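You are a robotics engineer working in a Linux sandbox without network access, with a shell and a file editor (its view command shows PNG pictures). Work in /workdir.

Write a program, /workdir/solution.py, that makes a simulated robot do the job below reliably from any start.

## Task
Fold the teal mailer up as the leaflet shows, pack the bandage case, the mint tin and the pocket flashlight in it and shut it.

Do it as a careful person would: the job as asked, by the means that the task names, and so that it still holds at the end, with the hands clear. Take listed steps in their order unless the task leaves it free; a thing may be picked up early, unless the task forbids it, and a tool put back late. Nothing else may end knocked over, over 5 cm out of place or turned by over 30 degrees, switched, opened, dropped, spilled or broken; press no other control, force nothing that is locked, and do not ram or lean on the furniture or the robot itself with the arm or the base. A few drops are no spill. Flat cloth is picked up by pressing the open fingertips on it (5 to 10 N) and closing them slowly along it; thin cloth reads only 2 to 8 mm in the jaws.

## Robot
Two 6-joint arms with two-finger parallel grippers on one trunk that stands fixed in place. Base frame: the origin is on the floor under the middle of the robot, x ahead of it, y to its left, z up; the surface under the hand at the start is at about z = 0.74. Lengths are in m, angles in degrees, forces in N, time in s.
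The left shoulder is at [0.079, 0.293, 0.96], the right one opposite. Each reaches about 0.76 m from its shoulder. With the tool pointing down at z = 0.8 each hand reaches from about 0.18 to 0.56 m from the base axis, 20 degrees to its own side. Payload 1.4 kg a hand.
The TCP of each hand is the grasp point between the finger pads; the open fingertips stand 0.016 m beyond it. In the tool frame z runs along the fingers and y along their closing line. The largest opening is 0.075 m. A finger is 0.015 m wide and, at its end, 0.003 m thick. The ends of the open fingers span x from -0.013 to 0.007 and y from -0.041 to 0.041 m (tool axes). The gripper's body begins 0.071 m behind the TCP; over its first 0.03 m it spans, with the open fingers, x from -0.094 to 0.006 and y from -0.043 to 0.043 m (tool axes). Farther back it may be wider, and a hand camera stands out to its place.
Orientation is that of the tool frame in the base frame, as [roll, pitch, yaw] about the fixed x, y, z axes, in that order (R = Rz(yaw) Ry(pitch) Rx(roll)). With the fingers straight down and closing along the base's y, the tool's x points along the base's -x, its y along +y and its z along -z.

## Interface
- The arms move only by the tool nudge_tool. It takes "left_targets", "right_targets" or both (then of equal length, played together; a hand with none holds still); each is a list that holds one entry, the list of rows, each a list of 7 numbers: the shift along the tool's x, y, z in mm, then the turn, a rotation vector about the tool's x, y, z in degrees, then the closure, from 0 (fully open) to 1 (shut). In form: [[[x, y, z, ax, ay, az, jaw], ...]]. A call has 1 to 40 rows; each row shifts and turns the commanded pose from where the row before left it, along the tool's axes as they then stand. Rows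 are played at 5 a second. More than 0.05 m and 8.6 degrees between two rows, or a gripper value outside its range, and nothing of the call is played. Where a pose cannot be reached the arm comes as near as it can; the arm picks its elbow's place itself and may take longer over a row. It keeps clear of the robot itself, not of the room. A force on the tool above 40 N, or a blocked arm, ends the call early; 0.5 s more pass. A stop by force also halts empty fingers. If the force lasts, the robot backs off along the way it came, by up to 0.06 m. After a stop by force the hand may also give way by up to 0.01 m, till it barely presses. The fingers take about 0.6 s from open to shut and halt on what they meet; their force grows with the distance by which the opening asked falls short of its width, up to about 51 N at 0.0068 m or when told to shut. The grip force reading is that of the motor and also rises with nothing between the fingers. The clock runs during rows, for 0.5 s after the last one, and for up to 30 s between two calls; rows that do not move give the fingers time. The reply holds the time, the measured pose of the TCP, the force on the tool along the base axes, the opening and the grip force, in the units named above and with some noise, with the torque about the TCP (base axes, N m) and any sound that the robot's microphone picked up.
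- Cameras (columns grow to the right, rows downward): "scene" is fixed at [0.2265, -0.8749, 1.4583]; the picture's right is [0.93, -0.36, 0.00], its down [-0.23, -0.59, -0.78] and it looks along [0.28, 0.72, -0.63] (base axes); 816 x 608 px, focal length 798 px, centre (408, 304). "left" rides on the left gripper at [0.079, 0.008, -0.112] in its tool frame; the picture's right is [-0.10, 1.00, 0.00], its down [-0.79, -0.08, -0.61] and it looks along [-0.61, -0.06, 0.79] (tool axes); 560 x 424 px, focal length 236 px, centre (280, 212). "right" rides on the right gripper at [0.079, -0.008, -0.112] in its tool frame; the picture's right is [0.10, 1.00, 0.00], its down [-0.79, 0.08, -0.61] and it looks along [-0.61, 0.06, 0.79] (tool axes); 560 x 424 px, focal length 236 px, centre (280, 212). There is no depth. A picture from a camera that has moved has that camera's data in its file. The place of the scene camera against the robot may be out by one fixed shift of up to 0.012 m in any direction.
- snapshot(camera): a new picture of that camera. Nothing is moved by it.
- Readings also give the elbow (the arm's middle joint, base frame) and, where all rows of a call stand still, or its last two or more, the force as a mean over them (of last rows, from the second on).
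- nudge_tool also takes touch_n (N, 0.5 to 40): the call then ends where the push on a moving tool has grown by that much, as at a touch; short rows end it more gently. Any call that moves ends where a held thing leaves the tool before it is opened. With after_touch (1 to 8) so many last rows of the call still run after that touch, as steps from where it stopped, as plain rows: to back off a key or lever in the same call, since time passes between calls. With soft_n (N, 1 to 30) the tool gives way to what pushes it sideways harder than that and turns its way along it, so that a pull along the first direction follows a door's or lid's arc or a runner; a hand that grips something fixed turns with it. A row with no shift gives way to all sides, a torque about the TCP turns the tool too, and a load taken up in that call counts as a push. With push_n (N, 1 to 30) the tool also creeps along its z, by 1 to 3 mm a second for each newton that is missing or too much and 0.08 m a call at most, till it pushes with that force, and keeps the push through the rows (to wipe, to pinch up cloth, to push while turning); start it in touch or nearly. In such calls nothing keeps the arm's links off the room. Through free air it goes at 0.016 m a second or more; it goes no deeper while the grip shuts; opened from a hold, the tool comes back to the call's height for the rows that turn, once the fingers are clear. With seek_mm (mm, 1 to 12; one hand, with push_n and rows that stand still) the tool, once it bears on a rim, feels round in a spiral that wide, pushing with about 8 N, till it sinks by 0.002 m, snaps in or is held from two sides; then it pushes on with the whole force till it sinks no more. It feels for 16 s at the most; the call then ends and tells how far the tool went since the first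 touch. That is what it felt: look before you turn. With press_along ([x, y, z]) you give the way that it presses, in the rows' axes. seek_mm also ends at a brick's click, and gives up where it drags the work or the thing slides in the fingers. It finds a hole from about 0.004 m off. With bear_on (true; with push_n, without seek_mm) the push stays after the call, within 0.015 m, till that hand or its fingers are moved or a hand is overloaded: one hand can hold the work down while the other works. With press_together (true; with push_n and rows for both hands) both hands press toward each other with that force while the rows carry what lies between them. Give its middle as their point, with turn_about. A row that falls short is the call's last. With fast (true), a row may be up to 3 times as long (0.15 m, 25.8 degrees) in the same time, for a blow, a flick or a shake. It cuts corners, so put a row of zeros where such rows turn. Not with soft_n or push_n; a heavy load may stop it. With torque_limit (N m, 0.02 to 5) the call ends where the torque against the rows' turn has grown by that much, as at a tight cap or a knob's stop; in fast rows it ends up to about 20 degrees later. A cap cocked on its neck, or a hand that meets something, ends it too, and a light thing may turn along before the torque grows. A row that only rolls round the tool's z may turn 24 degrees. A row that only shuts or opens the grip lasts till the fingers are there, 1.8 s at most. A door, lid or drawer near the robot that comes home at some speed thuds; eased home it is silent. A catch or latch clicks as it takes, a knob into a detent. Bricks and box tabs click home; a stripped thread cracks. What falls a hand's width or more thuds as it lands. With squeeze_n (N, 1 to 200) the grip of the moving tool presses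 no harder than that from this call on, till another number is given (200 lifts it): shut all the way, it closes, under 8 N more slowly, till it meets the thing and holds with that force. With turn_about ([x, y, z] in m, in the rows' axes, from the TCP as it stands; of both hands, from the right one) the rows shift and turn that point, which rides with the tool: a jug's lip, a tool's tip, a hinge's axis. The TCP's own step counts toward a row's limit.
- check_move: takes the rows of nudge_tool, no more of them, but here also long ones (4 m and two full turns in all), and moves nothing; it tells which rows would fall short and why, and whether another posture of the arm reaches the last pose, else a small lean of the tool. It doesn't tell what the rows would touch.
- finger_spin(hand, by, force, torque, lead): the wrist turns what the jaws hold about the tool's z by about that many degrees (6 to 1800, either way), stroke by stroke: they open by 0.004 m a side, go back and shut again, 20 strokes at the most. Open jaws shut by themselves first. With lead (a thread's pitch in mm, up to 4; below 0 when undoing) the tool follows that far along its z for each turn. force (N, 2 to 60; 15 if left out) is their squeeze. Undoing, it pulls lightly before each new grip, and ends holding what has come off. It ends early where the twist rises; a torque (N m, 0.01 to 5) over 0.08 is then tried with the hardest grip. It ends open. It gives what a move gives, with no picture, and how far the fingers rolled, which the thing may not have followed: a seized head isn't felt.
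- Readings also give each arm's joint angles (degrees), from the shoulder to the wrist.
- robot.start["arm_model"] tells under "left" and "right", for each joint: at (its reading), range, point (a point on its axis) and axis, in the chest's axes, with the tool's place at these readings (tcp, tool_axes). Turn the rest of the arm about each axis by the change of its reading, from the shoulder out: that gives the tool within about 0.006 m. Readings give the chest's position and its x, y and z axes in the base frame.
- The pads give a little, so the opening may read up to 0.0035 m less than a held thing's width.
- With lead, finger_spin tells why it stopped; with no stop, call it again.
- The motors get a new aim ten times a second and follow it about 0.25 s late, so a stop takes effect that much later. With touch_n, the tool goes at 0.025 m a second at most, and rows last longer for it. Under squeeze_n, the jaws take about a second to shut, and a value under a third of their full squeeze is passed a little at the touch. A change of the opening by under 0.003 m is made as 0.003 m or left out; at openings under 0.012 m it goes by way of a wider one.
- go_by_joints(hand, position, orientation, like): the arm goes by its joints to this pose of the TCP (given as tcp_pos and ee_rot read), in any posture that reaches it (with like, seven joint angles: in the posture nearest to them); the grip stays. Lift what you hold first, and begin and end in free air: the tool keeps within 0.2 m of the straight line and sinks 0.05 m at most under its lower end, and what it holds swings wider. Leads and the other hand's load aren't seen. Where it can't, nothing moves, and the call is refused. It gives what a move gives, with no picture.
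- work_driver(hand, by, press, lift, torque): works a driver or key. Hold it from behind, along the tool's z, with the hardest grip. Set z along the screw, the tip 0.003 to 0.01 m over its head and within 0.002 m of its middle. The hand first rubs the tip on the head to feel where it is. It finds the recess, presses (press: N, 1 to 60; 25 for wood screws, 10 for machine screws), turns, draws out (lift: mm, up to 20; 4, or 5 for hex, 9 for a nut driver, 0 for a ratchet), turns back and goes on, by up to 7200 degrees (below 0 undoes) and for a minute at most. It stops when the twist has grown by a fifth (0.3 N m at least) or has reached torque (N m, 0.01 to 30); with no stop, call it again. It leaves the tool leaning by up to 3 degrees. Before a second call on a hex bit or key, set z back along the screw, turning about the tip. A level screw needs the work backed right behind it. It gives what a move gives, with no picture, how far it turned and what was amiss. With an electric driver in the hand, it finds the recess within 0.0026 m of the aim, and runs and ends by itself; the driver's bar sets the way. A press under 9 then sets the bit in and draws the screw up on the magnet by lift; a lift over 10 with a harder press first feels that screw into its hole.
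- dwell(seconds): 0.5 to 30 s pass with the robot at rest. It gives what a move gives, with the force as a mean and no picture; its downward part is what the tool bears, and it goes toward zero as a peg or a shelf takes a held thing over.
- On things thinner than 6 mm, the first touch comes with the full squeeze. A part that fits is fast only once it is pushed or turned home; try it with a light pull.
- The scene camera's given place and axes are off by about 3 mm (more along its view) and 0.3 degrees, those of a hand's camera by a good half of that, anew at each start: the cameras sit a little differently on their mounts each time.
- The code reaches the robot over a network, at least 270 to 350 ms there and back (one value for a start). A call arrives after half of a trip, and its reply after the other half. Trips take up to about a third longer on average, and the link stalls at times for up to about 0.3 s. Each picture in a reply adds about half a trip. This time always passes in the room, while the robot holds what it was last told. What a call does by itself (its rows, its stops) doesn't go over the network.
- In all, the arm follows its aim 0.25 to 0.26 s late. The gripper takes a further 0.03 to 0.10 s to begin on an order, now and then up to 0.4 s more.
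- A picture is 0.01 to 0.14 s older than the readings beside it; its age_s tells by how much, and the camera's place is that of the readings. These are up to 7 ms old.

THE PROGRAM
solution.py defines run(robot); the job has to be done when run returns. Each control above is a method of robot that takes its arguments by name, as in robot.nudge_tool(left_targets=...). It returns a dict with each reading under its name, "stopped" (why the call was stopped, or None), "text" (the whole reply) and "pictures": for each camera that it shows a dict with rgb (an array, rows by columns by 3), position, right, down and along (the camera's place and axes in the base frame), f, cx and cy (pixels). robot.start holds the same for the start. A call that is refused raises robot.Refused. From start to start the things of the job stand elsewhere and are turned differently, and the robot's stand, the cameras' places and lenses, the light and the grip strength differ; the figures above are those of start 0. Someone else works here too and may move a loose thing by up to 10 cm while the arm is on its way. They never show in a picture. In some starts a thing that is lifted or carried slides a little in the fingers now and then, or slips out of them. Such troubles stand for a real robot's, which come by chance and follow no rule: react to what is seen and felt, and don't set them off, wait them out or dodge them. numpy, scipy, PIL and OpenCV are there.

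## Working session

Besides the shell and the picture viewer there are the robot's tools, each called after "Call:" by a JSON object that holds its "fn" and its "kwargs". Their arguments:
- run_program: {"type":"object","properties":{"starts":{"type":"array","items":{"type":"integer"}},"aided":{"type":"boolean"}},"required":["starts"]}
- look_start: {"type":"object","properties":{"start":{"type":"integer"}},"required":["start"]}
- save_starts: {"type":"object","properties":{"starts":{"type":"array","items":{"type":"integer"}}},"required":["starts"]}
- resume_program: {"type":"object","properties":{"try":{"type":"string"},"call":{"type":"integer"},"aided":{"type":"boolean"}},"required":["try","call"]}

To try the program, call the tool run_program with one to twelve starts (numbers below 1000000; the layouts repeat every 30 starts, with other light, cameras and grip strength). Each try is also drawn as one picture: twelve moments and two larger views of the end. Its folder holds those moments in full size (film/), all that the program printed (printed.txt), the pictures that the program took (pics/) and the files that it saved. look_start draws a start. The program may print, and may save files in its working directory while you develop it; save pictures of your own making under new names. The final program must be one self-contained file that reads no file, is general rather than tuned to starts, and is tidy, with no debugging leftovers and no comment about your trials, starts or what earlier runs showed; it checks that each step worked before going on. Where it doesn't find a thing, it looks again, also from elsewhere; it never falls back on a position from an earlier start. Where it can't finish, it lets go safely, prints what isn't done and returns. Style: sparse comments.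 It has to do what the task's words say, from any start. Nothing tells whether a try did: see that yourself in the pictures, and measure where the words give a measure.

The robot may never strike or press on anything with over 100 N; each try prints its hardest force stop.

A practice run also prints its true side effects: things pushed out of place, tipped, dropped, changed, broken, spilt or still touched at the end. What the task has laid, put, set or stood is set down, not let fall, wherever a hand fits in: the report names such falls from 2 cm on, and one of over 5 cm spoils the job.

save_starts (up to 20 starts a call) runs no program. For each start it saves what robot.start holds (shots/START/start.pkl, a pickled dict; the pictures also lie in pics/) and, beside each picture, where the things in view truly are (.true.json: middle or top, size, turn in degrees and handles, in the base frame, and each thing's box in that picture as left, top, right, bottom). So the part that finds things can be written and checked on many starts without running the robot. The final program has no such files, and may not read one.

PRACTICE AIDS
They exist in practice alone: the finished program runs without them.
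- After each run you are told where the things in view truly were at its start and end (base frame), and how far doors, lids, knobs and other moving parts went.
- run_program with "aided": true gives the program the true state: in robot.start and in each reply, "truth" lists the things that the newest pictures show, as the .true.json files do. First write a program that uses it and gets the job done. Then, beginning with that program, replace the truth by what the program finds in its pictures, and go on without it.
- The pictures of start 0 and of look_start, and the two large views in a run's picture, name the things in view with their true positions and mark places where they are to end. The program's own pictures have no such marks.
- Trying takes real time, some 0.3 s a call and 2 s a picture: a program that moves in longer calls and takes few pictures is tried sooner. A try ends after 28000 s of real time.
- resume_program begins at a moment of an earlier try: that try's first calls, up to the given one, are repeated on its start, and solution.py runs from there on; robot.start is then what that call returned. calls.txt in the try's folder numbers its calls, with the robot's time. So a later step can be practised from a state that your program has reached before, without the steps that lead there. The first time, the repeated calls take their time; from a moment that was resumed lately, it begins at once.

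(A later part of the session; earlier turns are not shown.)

View /workdir/tmp/m0.png

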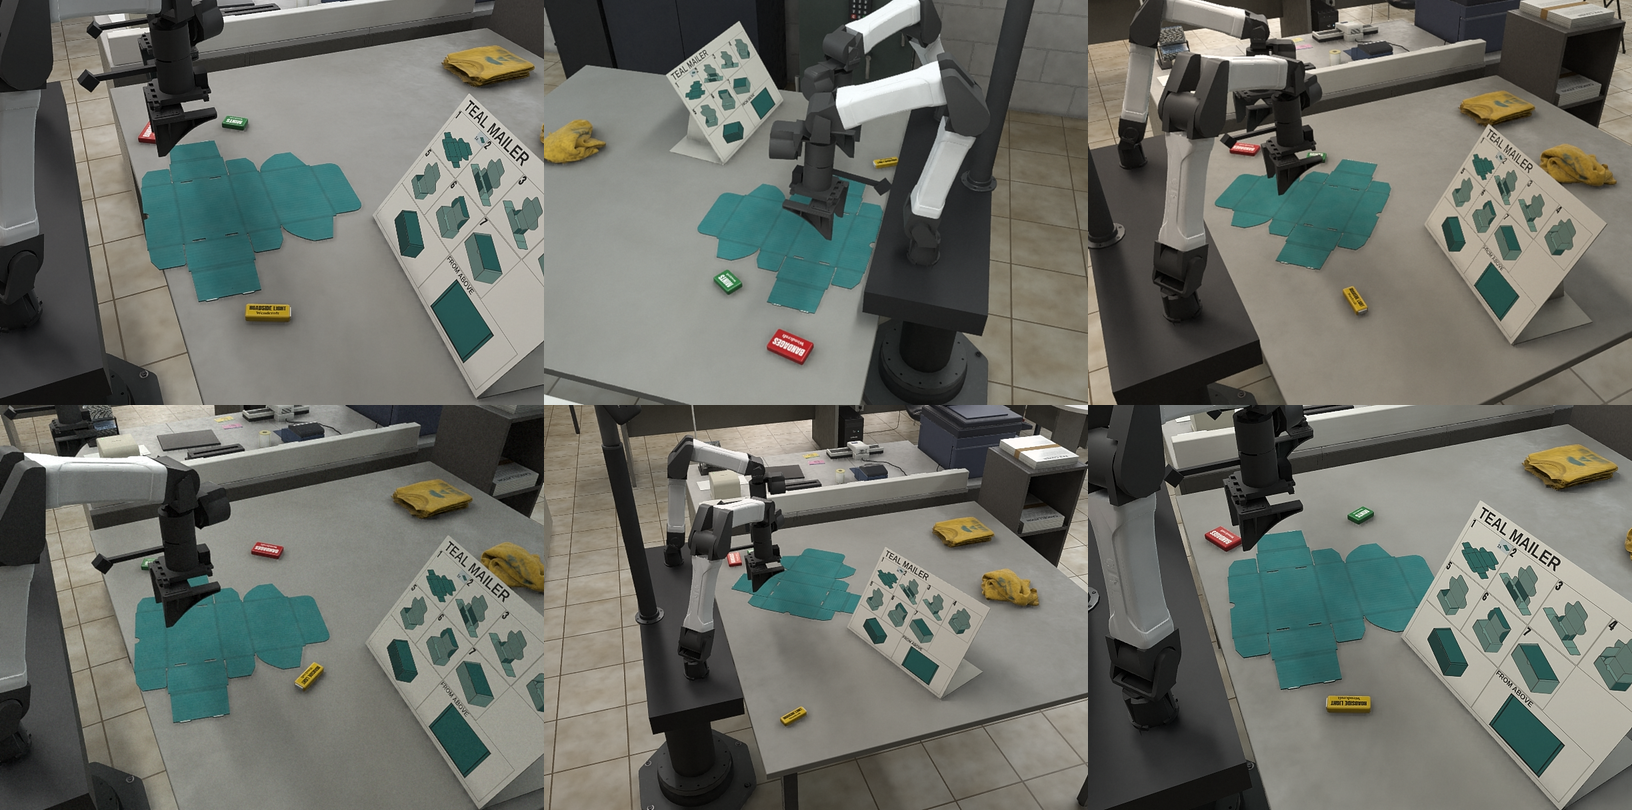

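View /workdir/tmp/m6.png

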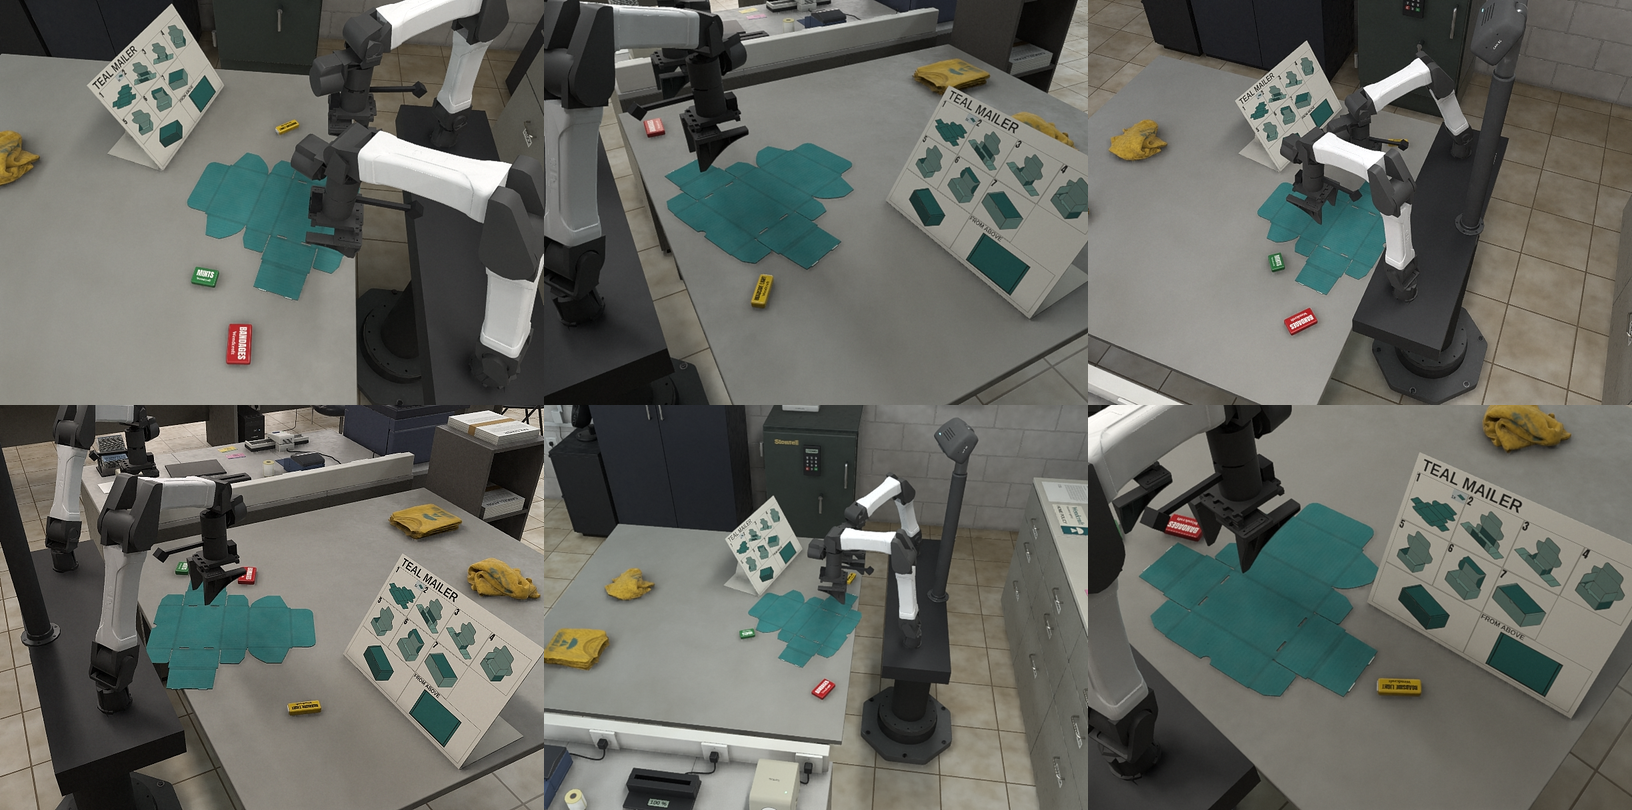

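View /workdir/tmp/m12.png

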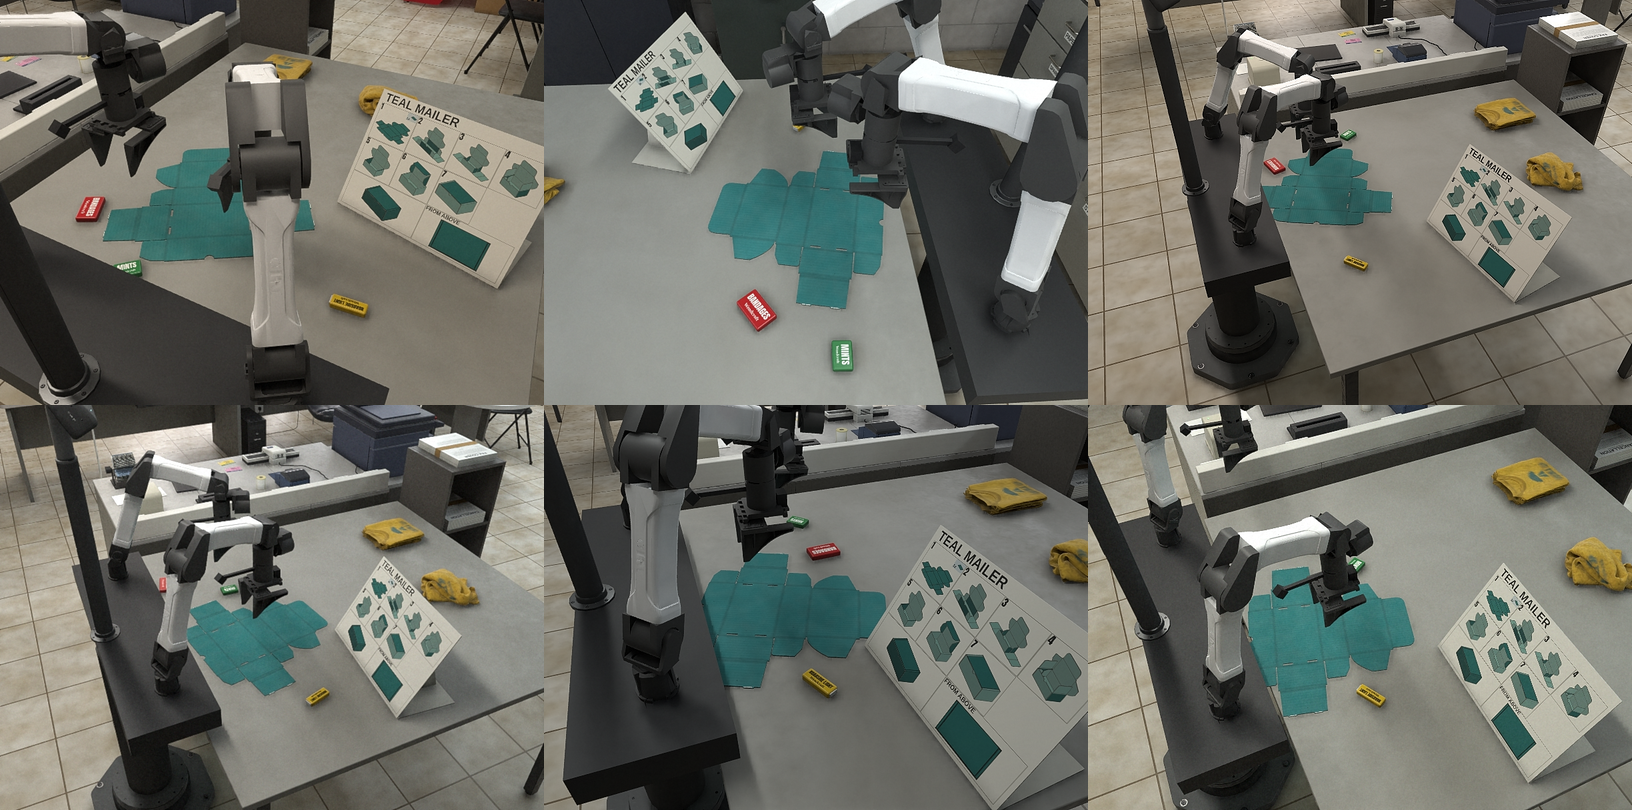

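View /workdir/tmp/m18.png

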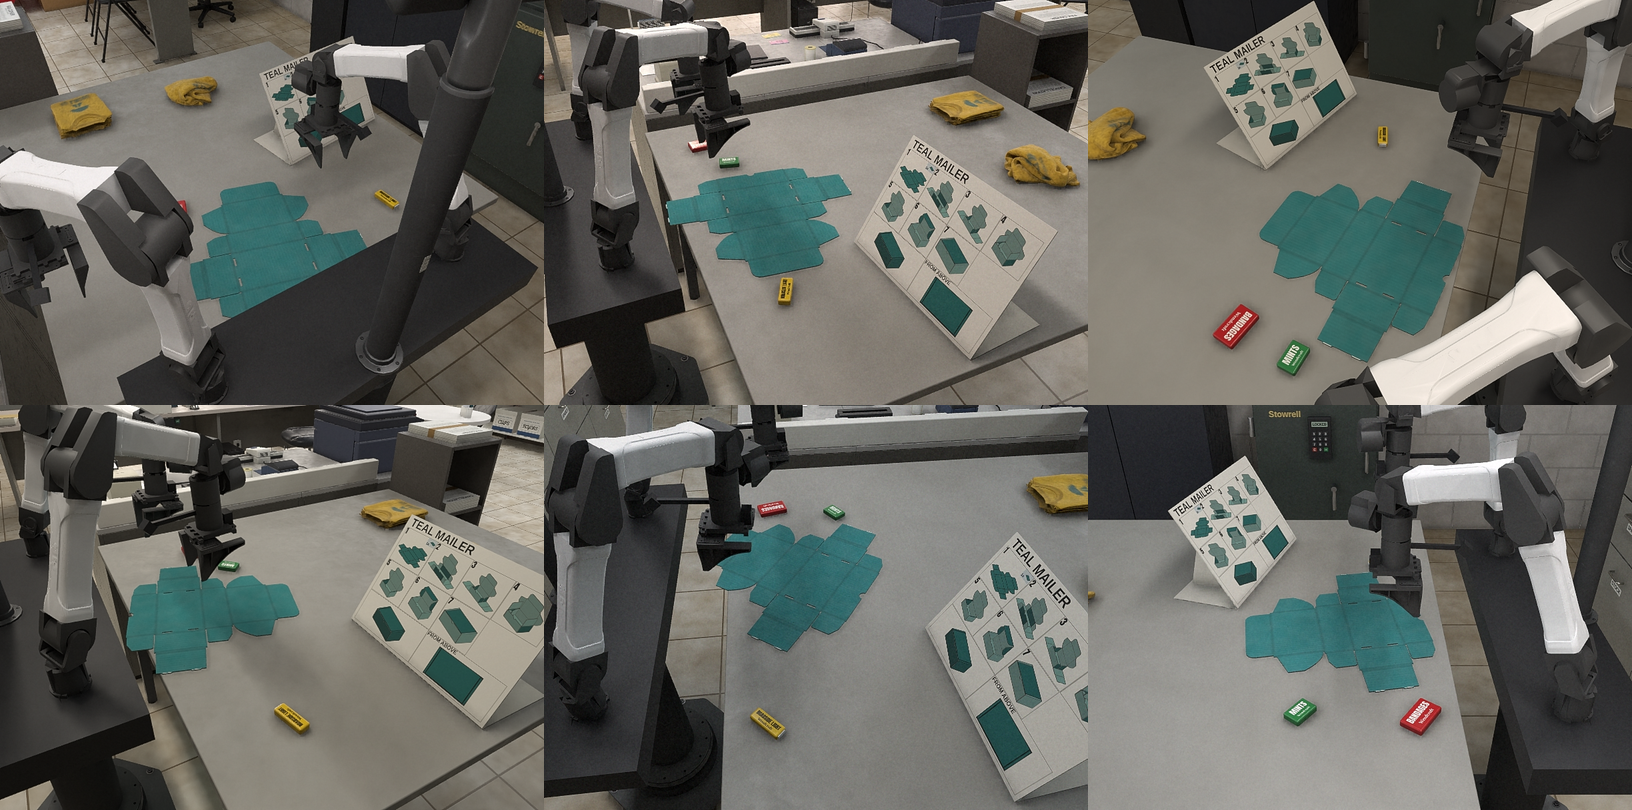

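View /workdir/tmp/m24.png

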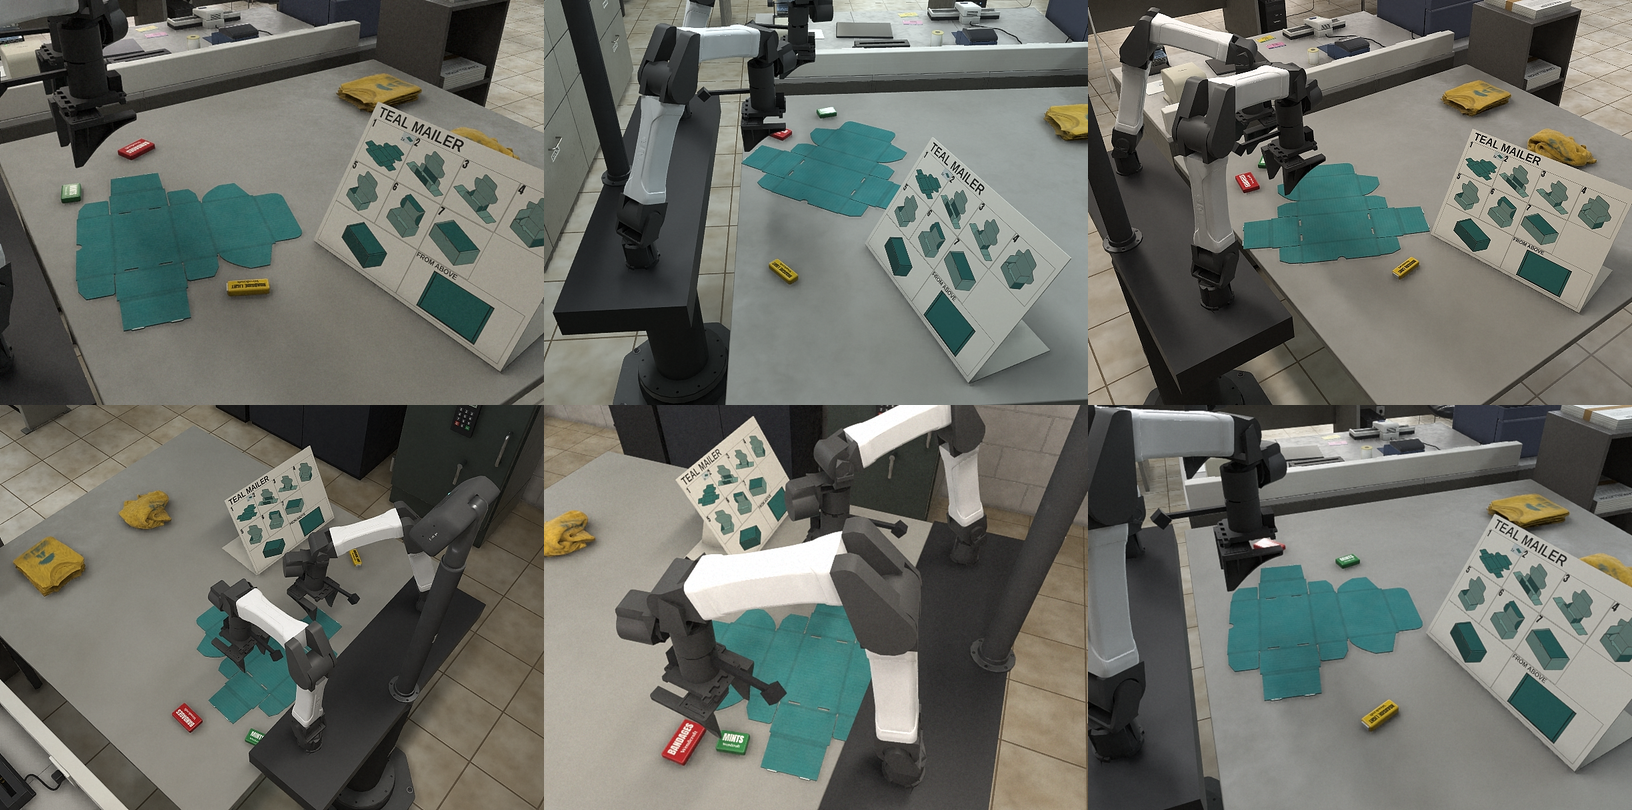

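```bash
cd /workdir; python3 -c "
from PIL import Image
im=Image.open('shots/11/pics/000_scene.png').crop((400,50,816,480)).resize((1248,1290),Image.LANCZOS); im.save('tmp/a.png')"
```

```text
(no output)
```

View /workdir/tmp/a.png

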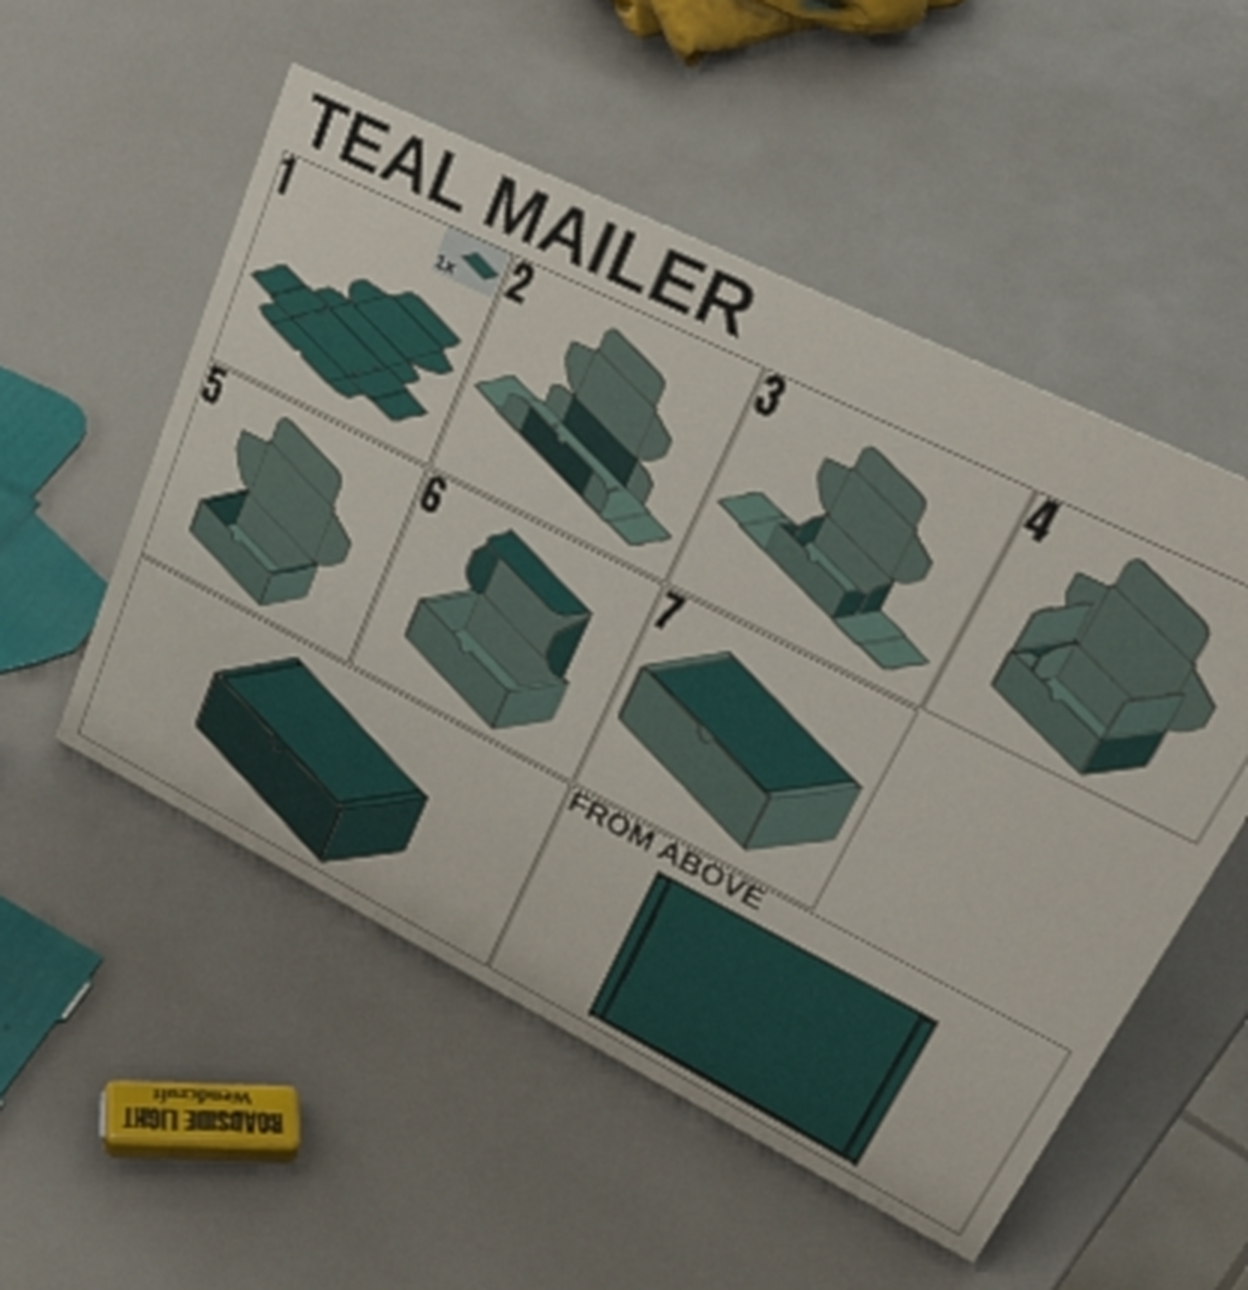

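```bash
cd /workdir; cat > tmp/geo.py <<'E'
import json,pickle,numpy as np,cv2,collections
acc=collections.defaultdict(list)
ims=[]
for s in range(30):
    T={}
    for c in ['scene','left','right']:
        for t in json.load(open(f'shots/{s}/pics/000_{c}.true.json'))['things']: T[t['name']]=t
    m=T['teal mailer']; c=np.array(m['centre'])
    if 'teal mailer left inner wall' in T and 'teal mailer right inner wall' in T:
        d=np.array(T['teal mailer right inner wall']['centre'])-np.array(T['teal mailer left inner wall']['centre'])
        a=np.arctan2(d[1],d[0])
    else: a=np.radians(m['yaw'])
    print(s,np.degrees(a),m['yaw'],len(T))
    R=np.array([[np.cos(a),-np.sin(a),0],[np.sin(a),np.cos(a),0],[0,0,1]])
    for n,t in T.items():
        if 'mailer' in n:
            for k in ['centre','pivot','top']:
                if k in t: acc[n,k].append(R.T@(np.array(t[k])-c)*1000)
            if 'handles' in t: acc[n,'h'].append(R.T@(np.array(t['handles'][0])-c)*1000)
            if 'shut_open' in t: acc[n,'so'].append(t['shut_open'])
for k in sorted(acc): print(k,np.round(np.mean(acc[k],0),1),np.round(np.std(acc[k],0),1),len(acc[k]))
E
python3 tmp/geo.py
```

```text
0 -96.3694392061123 -96.0 16
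1 -92.39147344356535 -92.0 16
2 46.0 46.0 16
3 -103.0 -103.0 16
4 -36.0 -36.0 16
5 -99.33141052529378 -99.0 16
6 -102.27039702550053 -102.0 16
7 -68.59186296129214 -69.0 16
8 -96.10609384728427 -96.0 16
9 -116.00000000000001 -116.0 16
10 -111.03751102542182 -111.0 16
11 -81.08250522232264 -81.0 16
12 -58.14924192552332 -58.0 16
13 -100.0 -100.0 16
14 -24.000000000000004 -24.0 16
15 -81.34460724707677 -81.0 16
16 -113.0 -113.0 16
17 -105.00000000000001 -105.0 16
18 -106.0 -106.0 16
19 174.0 174.0 16
20 -97.43711756552463 -97.0 16
21 -107.76485330069748 -108.0 16
22 54.0 54.0 16
23 -79.6002734200517 -80.0 16
24 -105.96358503666518 -106.0 16
25 -32.0 -32.0 16
26 -27.0 -27.0 16
27 -93.97249594075066 -94.0 16
28 -81.47579597723265 -81.0 16
29 -99.7238454409356 -100.0 16
('teal mailer', 'centre') [0. 0. 0.] [0. 0. 0.] 30
('teal mailer back wall', 'centre') [ 0.2 97.   0. ] [0.6 0.4 0. ] 21
('teal mailer back wall', 'pivot') [ 0.1 61.4  0. ] [0.5 0.4 0. ] 21
('teal mailer back wall', 'so') [90.  0.] [0. 0.] 21
('teal mailer front wall', 'centre') [  0.  -96.7   0. ] [0.5 0.4 0. ] 28
('teal mailer front wall', 'pivot') [ -0.  -61.5   0. ] [0.5 0.4 0. ] 28
('teal mailer front wall', 'so') [90.  0.] [0. 0.] 28
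('teal mailer inside', 'top') [0. 4. 2.] [0.5 0.3 0. ] 30
('teal mailer left back ear', 'centre') [-127.4   95.7    0. ] [0.5 0.6 0. ] 21
('teal mailer left back ear', 'h') [-149.3   92.     0. ] [0.6 0.5 0. ] 21
('teal mailer left back ear', 'pivot') [-99.8  97.7   0. ] [0.6 0.4 0. ] 21
('teal mailer left back ear', 'so') [90.  0.] [0. 0.] 21
('teal mailer left front ear', 'centre') [-127.5  -95.5    0. ] [0.6 0.4 0. ] 24
('teal mailer left front ear', 'h') [-149.3  -91.7    0. ] [0.5 0.5 0. ] 24
('teal mailer left front ear', 'pivot') [-99.8 -97.8   0. ] [0.5 0.5 0. ] 24
('teal mailer left front ear', 'so') [90.  0.] [0. 0.] 24
('teal mailer left inner wall', 'centre') [-2.16e+02 -1.00e-01  0.00e+00] [0.4 0.5 0. ] 24
('teal mailer left inner wall', 'h') [-2.432e+02 -1.000e-01  0.000e+00] [0.4 0.7 0. ] 24
('teal mailer left inner wall', 'pivot') [-1.81e+02 -1.00e-01  0.00e+00] [0.5 0.6 0. ] 24
('teal mailer left inner wall', 'so') [90.  0.] [0. 0.] 24
('teal mailer left lid wing', 'centre') [-118.7  192.6    0. ] [1.  0.6 0. ] 9
('teal mailer left lid wing', 'h') [-146.1  204.7    0. ] [1.  0.5 0. ] 9
('teal mailer left lid wing', 'pivot') [-92.2 190.8   0. ] [0.8 0.6 0. ] 9
('teal mailer left lid wing', 'so') [90.  0.] [0. 0.] 9
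('teal mailer left outer wall', 'centre') [-138.8    0.     0. ] [0.5 0.6 0. ] 26
('teal mailer left outer wall', 'pivot') [-103.2    0.     0. ] [0.4 0.4 0. ] 26
('teal mailer left outer wall', 'so') [90.  0.] [0. 0.] 26
('teal mailer left wall top', 'centre') [-177.8    0.2    0. ] [0.5 0.6 0. ] 23
('teal mailer left wall top', 'pivot') [-174.3    0.     0. ] [0.5 0.5 0. ] 23
('teal mailer left wall top', 'so') [90.  0.] [0. 0.] 23
('teal mailer lid', 'centre') [  0.3 192.5   0. ] [1.  0.4 0. ] 11
('teal mailer lid', 'pivot') [  0.  132.6   0. ] [0.9 0.3 0. ] 11
('teal mailer lid', 'so') [90.  0.] [0. 0.] 11
('teal mailer right back ear', 'centre') [127.7  95.6   0. ] [0.6 0.5 0. ] 24
('teal mailer right back ear', 'h') [149.4  91.8   0. ] [0.5 0.6 0. ] 24
('teal mailer right back ear', 'pivot') [99.9 97.7  0. ] [0.6 0.7 0. ] 24
('teal mailer right back ear', 'so') [90.  0.] [0. 0.] 24
('teal mailer right front ear', 'centre') [127.7 -95.7   0. ] [0.5 0.4 0. ] 27
('teal mailer right front ear', 'h') [149.5 -91.8   0. ] [0.5 0.5 0. ] 27
('teal mailer right front ear', 'pivot') [ 99.9 -97.8   0. ] [0.5 0.5 0. ] 27
('teal mailer right front ear', 'so') [90.  0.] [0. 0.] 27
('teal mailer right inner wall', 'centre') [ 2.163e+02 -2.000e-01  0.000e+00] [0.4 0.5 0. ] 23
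('teal mailer right inner wall', 'h') [243.5  -0.3   0. ] [0.5 0.7 0. ] 23
('teal mailer right inner wall', 'pivot') [181.2  -0.2   0. ] [0.2 0.5 0. ] 23
('teal mailer right inner wall', 'so') [90.  0.] [0. 0.] 23
('teal mailer right lid wing', 'centre') [118.9 192.6   0. ] [1.  0.6 0. ] 10
('teal mailer right lid wing', 'h') [146.2 204.6   0. ] [1.  0.9 0. ] 10
('teal mailer right lid wing', 'pivot') [ 92.3 190.7   0. ] [1.  0.5 0. ] 10
('teal mailer right lid wing', 'so') [90.  0.] [0. 0.] 10
('teal mailer right outer wall', 'centre') [ 1.39e+02 -1.00e-01  0.00e+00] [0.4 0.5 0. ] 25
('teal mailer right outer wall', 'pivot') [103.4  -0.    0. ] [0.5 0.6 0. ] 25
('teal mailer right outer wall', 'so') [90.  0.] [0. 0.] 25
('teal mailer right wall top', 'centre') [ 1.78e+02 -1.00e-01  0.00e+00] [0.4 0.6 0. ] 24
('teal mailer right wall top', 'pivot') [174.4  -0.2   0. ] [0.4 0.6 0. ] 24
('teal mailer right wall top', 'so') [90.  0.] [0. 0.] 24
('teal mailer tuck flap', 'centre') [2.000e-01 2.841e+02 0.000e+00] [1.6 0.4 0. ] 8
('teal mailer tuck flap', 'h') [2.000e-01 3.082e+02 0.000e+00] [1.7 0.5 0. ] 8
('teal mailer tuck flap', 'pivot') [1.00e-01 2.52e+02 0.00e+00] [1.5 0.3 0. ] 8
('teal mailer tuck flap', 'so') [90.  0.] [0. 0.] 8
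```

```bash
cd /workdir; cat > tmp/rect.py <<'E'
import json,pickle,numpy as np,cv2
S=2.0
xs=np.arange(-290,290,1/S); ys=np.arange(350,-170,-1/S)
X,Y=np.meshgrid(xs,ys)
outs=[]
for s in [0,5,24,29,7,11,20,21]:
    T={}
    for c in ['scene','left','right']:
        for t in json.load(open(f'shots/{s}/pics/000_{c}.true.json'))['things']: T[t['name']]=t
    m=T['teal mailer']; c=np.array(m['centre'])
    d=np.array(T['teal mailer right inner wall']['centre'])-np.array(T['teal mailer left inner wall']['centre'])
    a=np.arctan2(d[1],d[0])
    R=np.array([[np.cos(a),-np.sin(a),0],[np.sin(a),np.cos(a),0],[0,0,1]])
    p=pickle.load(open(f'shots/{s}/start.pkl','rb'))['pictures']['scene']
    P=np.stack([X,Y,X*0+1.5],-1)/1000@R.T+c-p['position']
    z=P@p['along'];u=P@p['right']/z*p['f']+p['cx']-.5;v=P@p['down']/z*p['f']+p['cy']-.5
    o=cv2.remap(p['rgb'],u.astype('f4'),v.astype('f4'),cv2.INTER_CUBIC)
    outs.append(o)
def grid(o):
    o=o.copy()
    for x in range(-250,251,50):
        cv2.line(o,(int((x+290)*S),0),(int((x+290)*S),12),(255,0,0),1);cv2.putText(o,str(x),(int((x+290)*S)-12,25),0,.4,(255,0,0))
    for y in range(-150,351,50):
        cv2.line(o,(0,int((350-y)*S)),(12,int((350-y)*S)),(255,0,0),1);cv2.putText(o,str(y),(15,int((350-y)*S)+4),0,.4,(255,0,0))
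    return o
cv2.imwrite('tmp/a.png',grid(cv2.convertScaleAbs(outs[2],alpha=1.5))[:,:,::-1])
E
python3 tmp/rect.py
```

```text
(no output)
```

View /workdir/tmp/a.png

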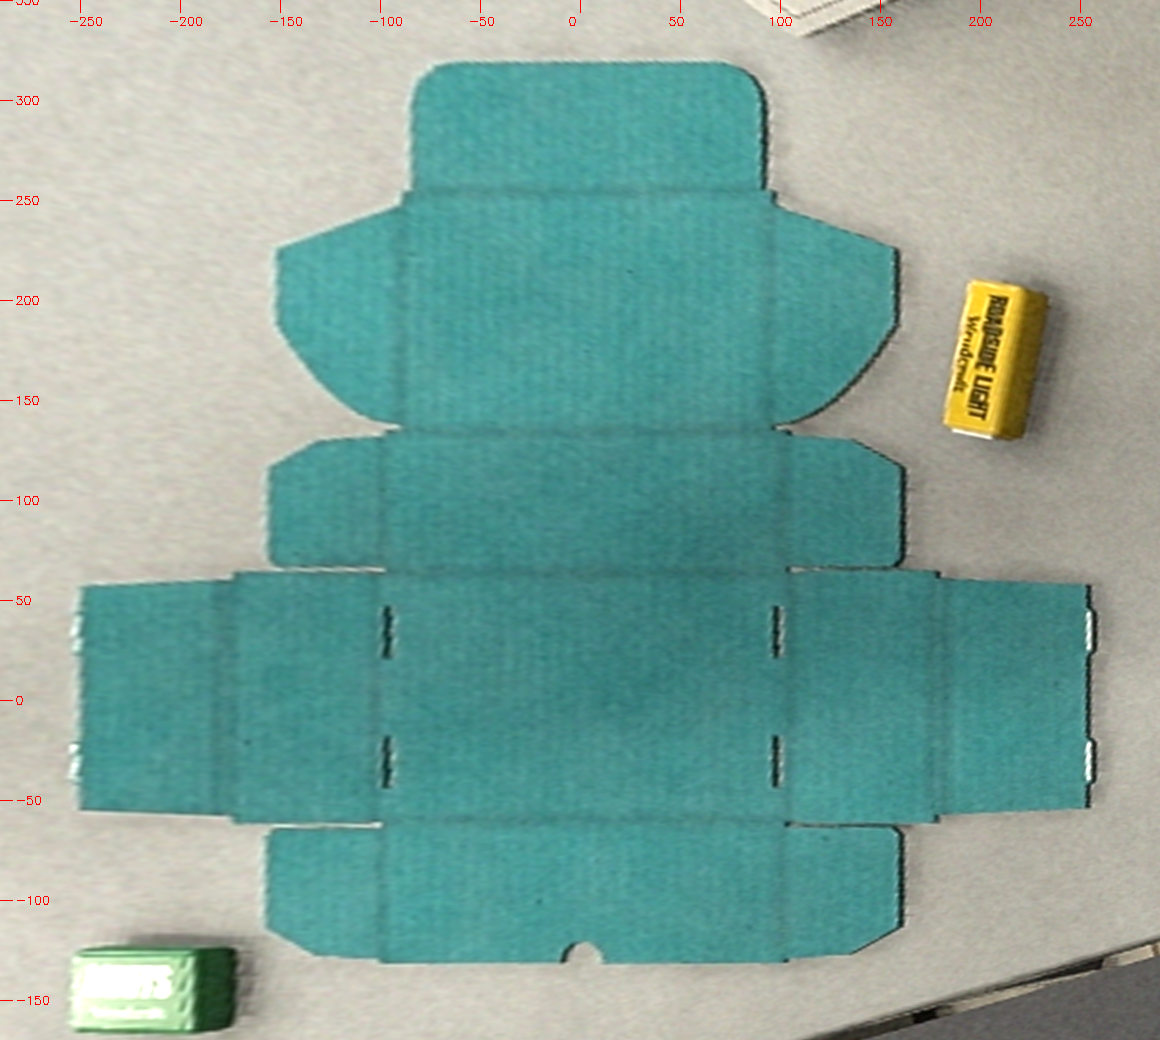

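```bash
cd /workdir; pip list 2>/dev/null | head -40; which gcc g++ cc; cat > solution.py <<'E'
import numpy as np, os, sys, time
def run(robot):
    print(os.getcwd(), sys.version, os.listdir('.'))
    print([k for k in dir(robot) if not k.startswith('_')])
    print(robot.start.keys())
    def show(r):
        print({k:(v if k not in('pictures','truth','text') else (list(v) if k=='pictures' else '..')) for k,v in r.items()})
    r=robot.nudge_tool(right_targets=[[[0,0,0,0,0,0,0]]]); show(r); print(r['text']); print(r.get('truth'))
    for i in range(3):
        r=robot.nudge_tool(right_targets=[[[0,0,20,0,0,0,1]]*2]); show(r)
    for i in range(3):
        r=robot.nudge_tool(right_targets=[[[0,0,0,0,0,0,1]]*2]); show(r)
    r=robot.nudge_tool(right_targets=[[[0,0,10,0,0,0,1]]*14],touch_n=5); show(r); print(r['text'])
    r=robot.nudge_tool(right_targets=[[[0,0,0,0,0,0,1]]*3]); show(r)
    r=robot.snapshot(camera='right'); show(r)
    r=robot.snapshot(camera='scene'); show(r)
    for i in range(5):
        r=robot.nudge_tool(right_targets=[[[0,0,3,0,0,0,1]]+[[0,0,0,0,0,0,1]]*2]); show(r)
    r=robot.check_move(right_targets=[[[0,0,-100,0,0,0,1],[-500,0,0,0,0,0,1]]]); show(r); print(r['text'])
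    r=robot.nudge_tool(right_targets=[[[0,0,-30,0,0,0,1]]*4]); show(r)
E
```

```text
which: no gcc in (/usr/local/sbin:/usr/local/bin:/usr/sbin:/usr/bin:/sbin:/bin)
which: no g++ in (/usr/local/sbin:/usr/local/bin:/usr/sbin:/usr/bin:/sbin:/bin)
which: no cc in (/usr/local/sbin:/usr/local/bin:/usr/sbin:/usr/bin:/sbin:/bin)
```

Call:
{"fn": "run_program", "kwargs": {"starts": [0], "aided": true}}

```text
start 0: the program ran to its end; ended at 25 s after 18 calls; force stops 0; side effects: none; picture: runs/004_start0/film.png
truly, at the start (base frame, m): teal mailer middle [0.404, -0.029, 0.741], turned -96.0 degrees; bandage case middle [0.353, 0.295, 0.748], turned 60.0 degrees; teal mailer inside top [0.408, -0.029, 0.743], turned -96.0 degrees; mint tin middle [0.558, 0.266, 0.748], turned 144.0 degrees; pocket flashlight middle [0.424, -0.342, 0.748], turned -22.0 degrees; teal mailer left front ear middle [0.323, 0.108, 0.741], turned to -0.0 degrees (shut 90.0, open 0.0); teal mailer left wall top middle [0.424, 0.148, 0.741], turned to 0.0 degrees (shut 90.0, open 0.0); teal mailer left inner wall middle [0.428, 0.186, 0.741], turned to 0.0 degrees (shut 90.0, open 0.0); teal mailer left outer wall middle [0.42, 0.109, 0.741], turned to 0.0 degrees (shut 90.0, open 0.0); teal mailer right front ear middle [0.295, -0.145, 0.741], turned to -0.0 degrees (shut 90.0, open 0.0); teal mailer front wall middle [0.308, -0.018, 0.741], turned to 0.0 degrees (shut 90.0, open 0.0); teal mailer right outer wall middle [0.389, -0.167, 0.741], turned to 0.0 degrees (shut 90.0, open 0.0); teal mailer right wall top middle [0.385, -0.206, 0.741], turned to 0.0 degrees (shut 90.0, open 0.0); teal mailer left back ear middle [0.513, 0.087, 0.741], turned to 0.0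 degrees (shut 90.0, open 0.0); teal mailer right inner wall middle [0.38, -0.244, 0.741], turned to 0.0 degrees (shut 90.0, open 0.0); teal mailer right back ear middle [0.485, -0.166, 0.741], turned to 0.0 degrees (shut 90.0, open 0.0)
truly, at the end (base frame, m): teal mailer middle [0.404, -0.029, 0.742], turned -96.0 degrees; bandage case middle [0.353, 0.295, 0.748], turned 60.0 degrees; teal mailer inside top [0.408, -0.029, 0.743], turned -96.0 degrees; mint tin middle [0.558, 0.266, 0.748], turned 144.0 degrees; pocket flashlight middle [0.424, -0.342, 0.748], turned -22.0 degrees; teal mailer right front ear middle [0.295, -0.145, 0.742], turned to 0.0 degrees (shut 90.0, open 0.0); teal mailer front wall middle [0.308, -0.018, 0.742], turned to -0.0 degrees (shut 90.0, open 0.0); teal mailer right outer wall middle [0.389, -0.167, 0.742], turned to 0.0 degrees (shut 90.0, open 0.0); teal mailer right wall top middle [0.385, -0.206, 0.742], turned to -0.0 degrees (shut 90.0, open 0.0); teal mailer right inner wall middle [0.38, -0.244, 0.742], turned to -0.0 degrees (shut 90.0, open 0.0); teal mailer right back ear middle [0.485, -0.166, 0.741], turned to 0.0 degrees (shut 90.0, open 0.0); teal mailer left front ear middle [0.323, 0.108, 0.742], turned to 0.0 degrees (shut 90.0, open 0.0); teal mailer left wall top middle [0.424, 0.148, 0.742], turned to -0.0 degrees (shut 90.0, open 0.0); teal mailer left inner wall middle [0.428, 0.186, 0.742], turned to -0.0 degrees (shut 90.0, open 0.0); teal mailer left outer wall middle [0.42, 0.109, 0.742], turned to -0.0 degrees (shut 90.0, open 0.0); teal mailer back wall middle [0.501, -0.04, 0.742], turned to -0.0 degrees (shut 90.0, open 0.0)
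truly, parts that move: teal mailer left front ear turns from 90 (shut) to 0 (open) degrees: -0 at the start, -0 to -0 on the way, 0 at the end; teal mailer left wall top turns from 90 (shut) to 0 (open) degrees: 0 at the start, 0 to 0 on the way, -0 at the end; teal mailer left inner wall turns from 90 (shut) to 0 (open) degrees: 0 at the start, 0 to 0 on the way, -0 at the end; teal mailer left outer wall turns from 90 (shut) to 0 (open) degrees: 0 at the start, 0 to 0 on the way, -0 at the end; teal mailer right front ear turns from 90 (shut) to 0 (open) degrees: -0 at the start, -0 to -0 on the way, 0 at the end; teal mailer front wall turns from 90 (shut) to 0 (open) degrees: 0 at the start, 0 to 0 on the way, -0 at the end; teal mailer right outer wall turns from 90 (shut) to 0 (open) degrees: 0 at the start, 0 to 0 on the way, 0 at the end; teal mailer right wall top turns from 90 (shut) to 0 (open) degrees: 0 at the start, 0 to 0 on the way, -0 at the end
19], "right joints allow a turn about the tool's z of": [80.0, -160.0], 'chest position': [-0.0002, -0.0, 0.96], 'chest axes': [[1.0, 0.0, 0.0001], [0.0, 1.0, 0.0], [-0.0001, 0.0, 1.0]], 'truth': '..', 'pictures': []}
{'stopped': None, 'text': '..', 'time_s': 23.2, 'left_tcp_pos': [0.3544, 0.1699, 0.9518], 'left_ee_rot': [-180.0, -0.4, 179.8], 'left_contact_force': [-0.3, 0.9, -0.6], 'left_mean force': [-0.07, 0.38, -0.18], 'left_wrist_torque': [0.02, 0.01, -0.02], 'left_opening': 0.075, 'left_gripper_force': 0.2, 'left_joint angles': [21.0, 20.5, 0.0, 86.8, 73.1, 89.8, 20.8], 'left_elbow': [0.165, 0.2599, 1.2071], 'right_tcp_pos': [0.3189, -0.0953, 0.759], 'right_ee_rot': [179.1, 0.4, -179.7], 'right_contact_force': [-1.3, -2.5, 8.7], 'right_mean force': [-1.6, -1.29, 9.37], 'right_wrist_torque': [0.0, -0.02, -0.04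], 'right_opening': 0.0, 'right_gripper_force': 35.3, 'right_joint angles': [33.8, 36.7, 0.0, 110.1, 32.3, 89.5, 33.5], 'right_elbow': [0.2081, -0.2011, 1.1719], "right joints allow a turn about the tool's z of": [80.0, -160.0], 'chest position': [-0.0002, -0.0, 0.96], 'chest axes': [[1.0, 0.0, 0.0001], [0.0, 1.0, 0.0], [-0.0001, 0.0, 1.0]], 'truth': '..', 'pictures': []}
{'stopped': None, 'text': '..', 'right hand would fall short': 'row 2 (row 2: joint 4 at its end (1 is at the shoulder); short by 0.32 m and 0.0 degrees; no clear posture reaches the last pose from here)', 'truth': '..', 'pictures': []}
right hand would fall short: row 2 (row 2: joint 4 at its end (1 is at the shoulder); short by 0.32 m and 0.0 degrees; no clear posture reaches the last pose from here)
{'stopped': None, 'text': '..', 'time_s': 25.1, 'left_tcp_pos': [0.3544, 0.1699, 0.9518], 'left_ee_rot': [-180.0, -0.4, 179.8], 'left_contact_force': [-0.2, 1.1, -0.3], 'left_wrist_torque': [-0.02, -0.01, 0.02], 'left_opening': 0.075, 'left_gripper_force': 0.0, 'left_joint angles': [21.0, 20.5, 0.0, 86.8, 73.1, 89.8, 20.8], 'left_elbow': [0.165, 0.2599, 1.2071], 'right_tcp_pos': [0.3147, -0.1009, 0.8566], 'right_ee_rot': [179.6, -0.4, -179.8], 'right_contact_force': [0.1, 0.1, -0.5], 'right_wrist_torque': [0.01, -0.02, 0.0], 'right_opening': 0.0, 'right_gripper_force': 35.1, 'right_joint angles': [33.5, 24.6, 0.0, 103.4, 52.1, 89.5, 33.3], 'right_elbow': [0.1679, -0.228, 1.2], "right joints allow a turn about the tool's z of": [80.0, -160.0], 'chest position': [-0.0001, -0.0, 0.96], 'chest axes': [[1.0, 0.0, 0.0], [0.0, 1.0, 0.0], [0.0, 0.0, 1.0]], 'truth': '..', 'pictures': []}
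```

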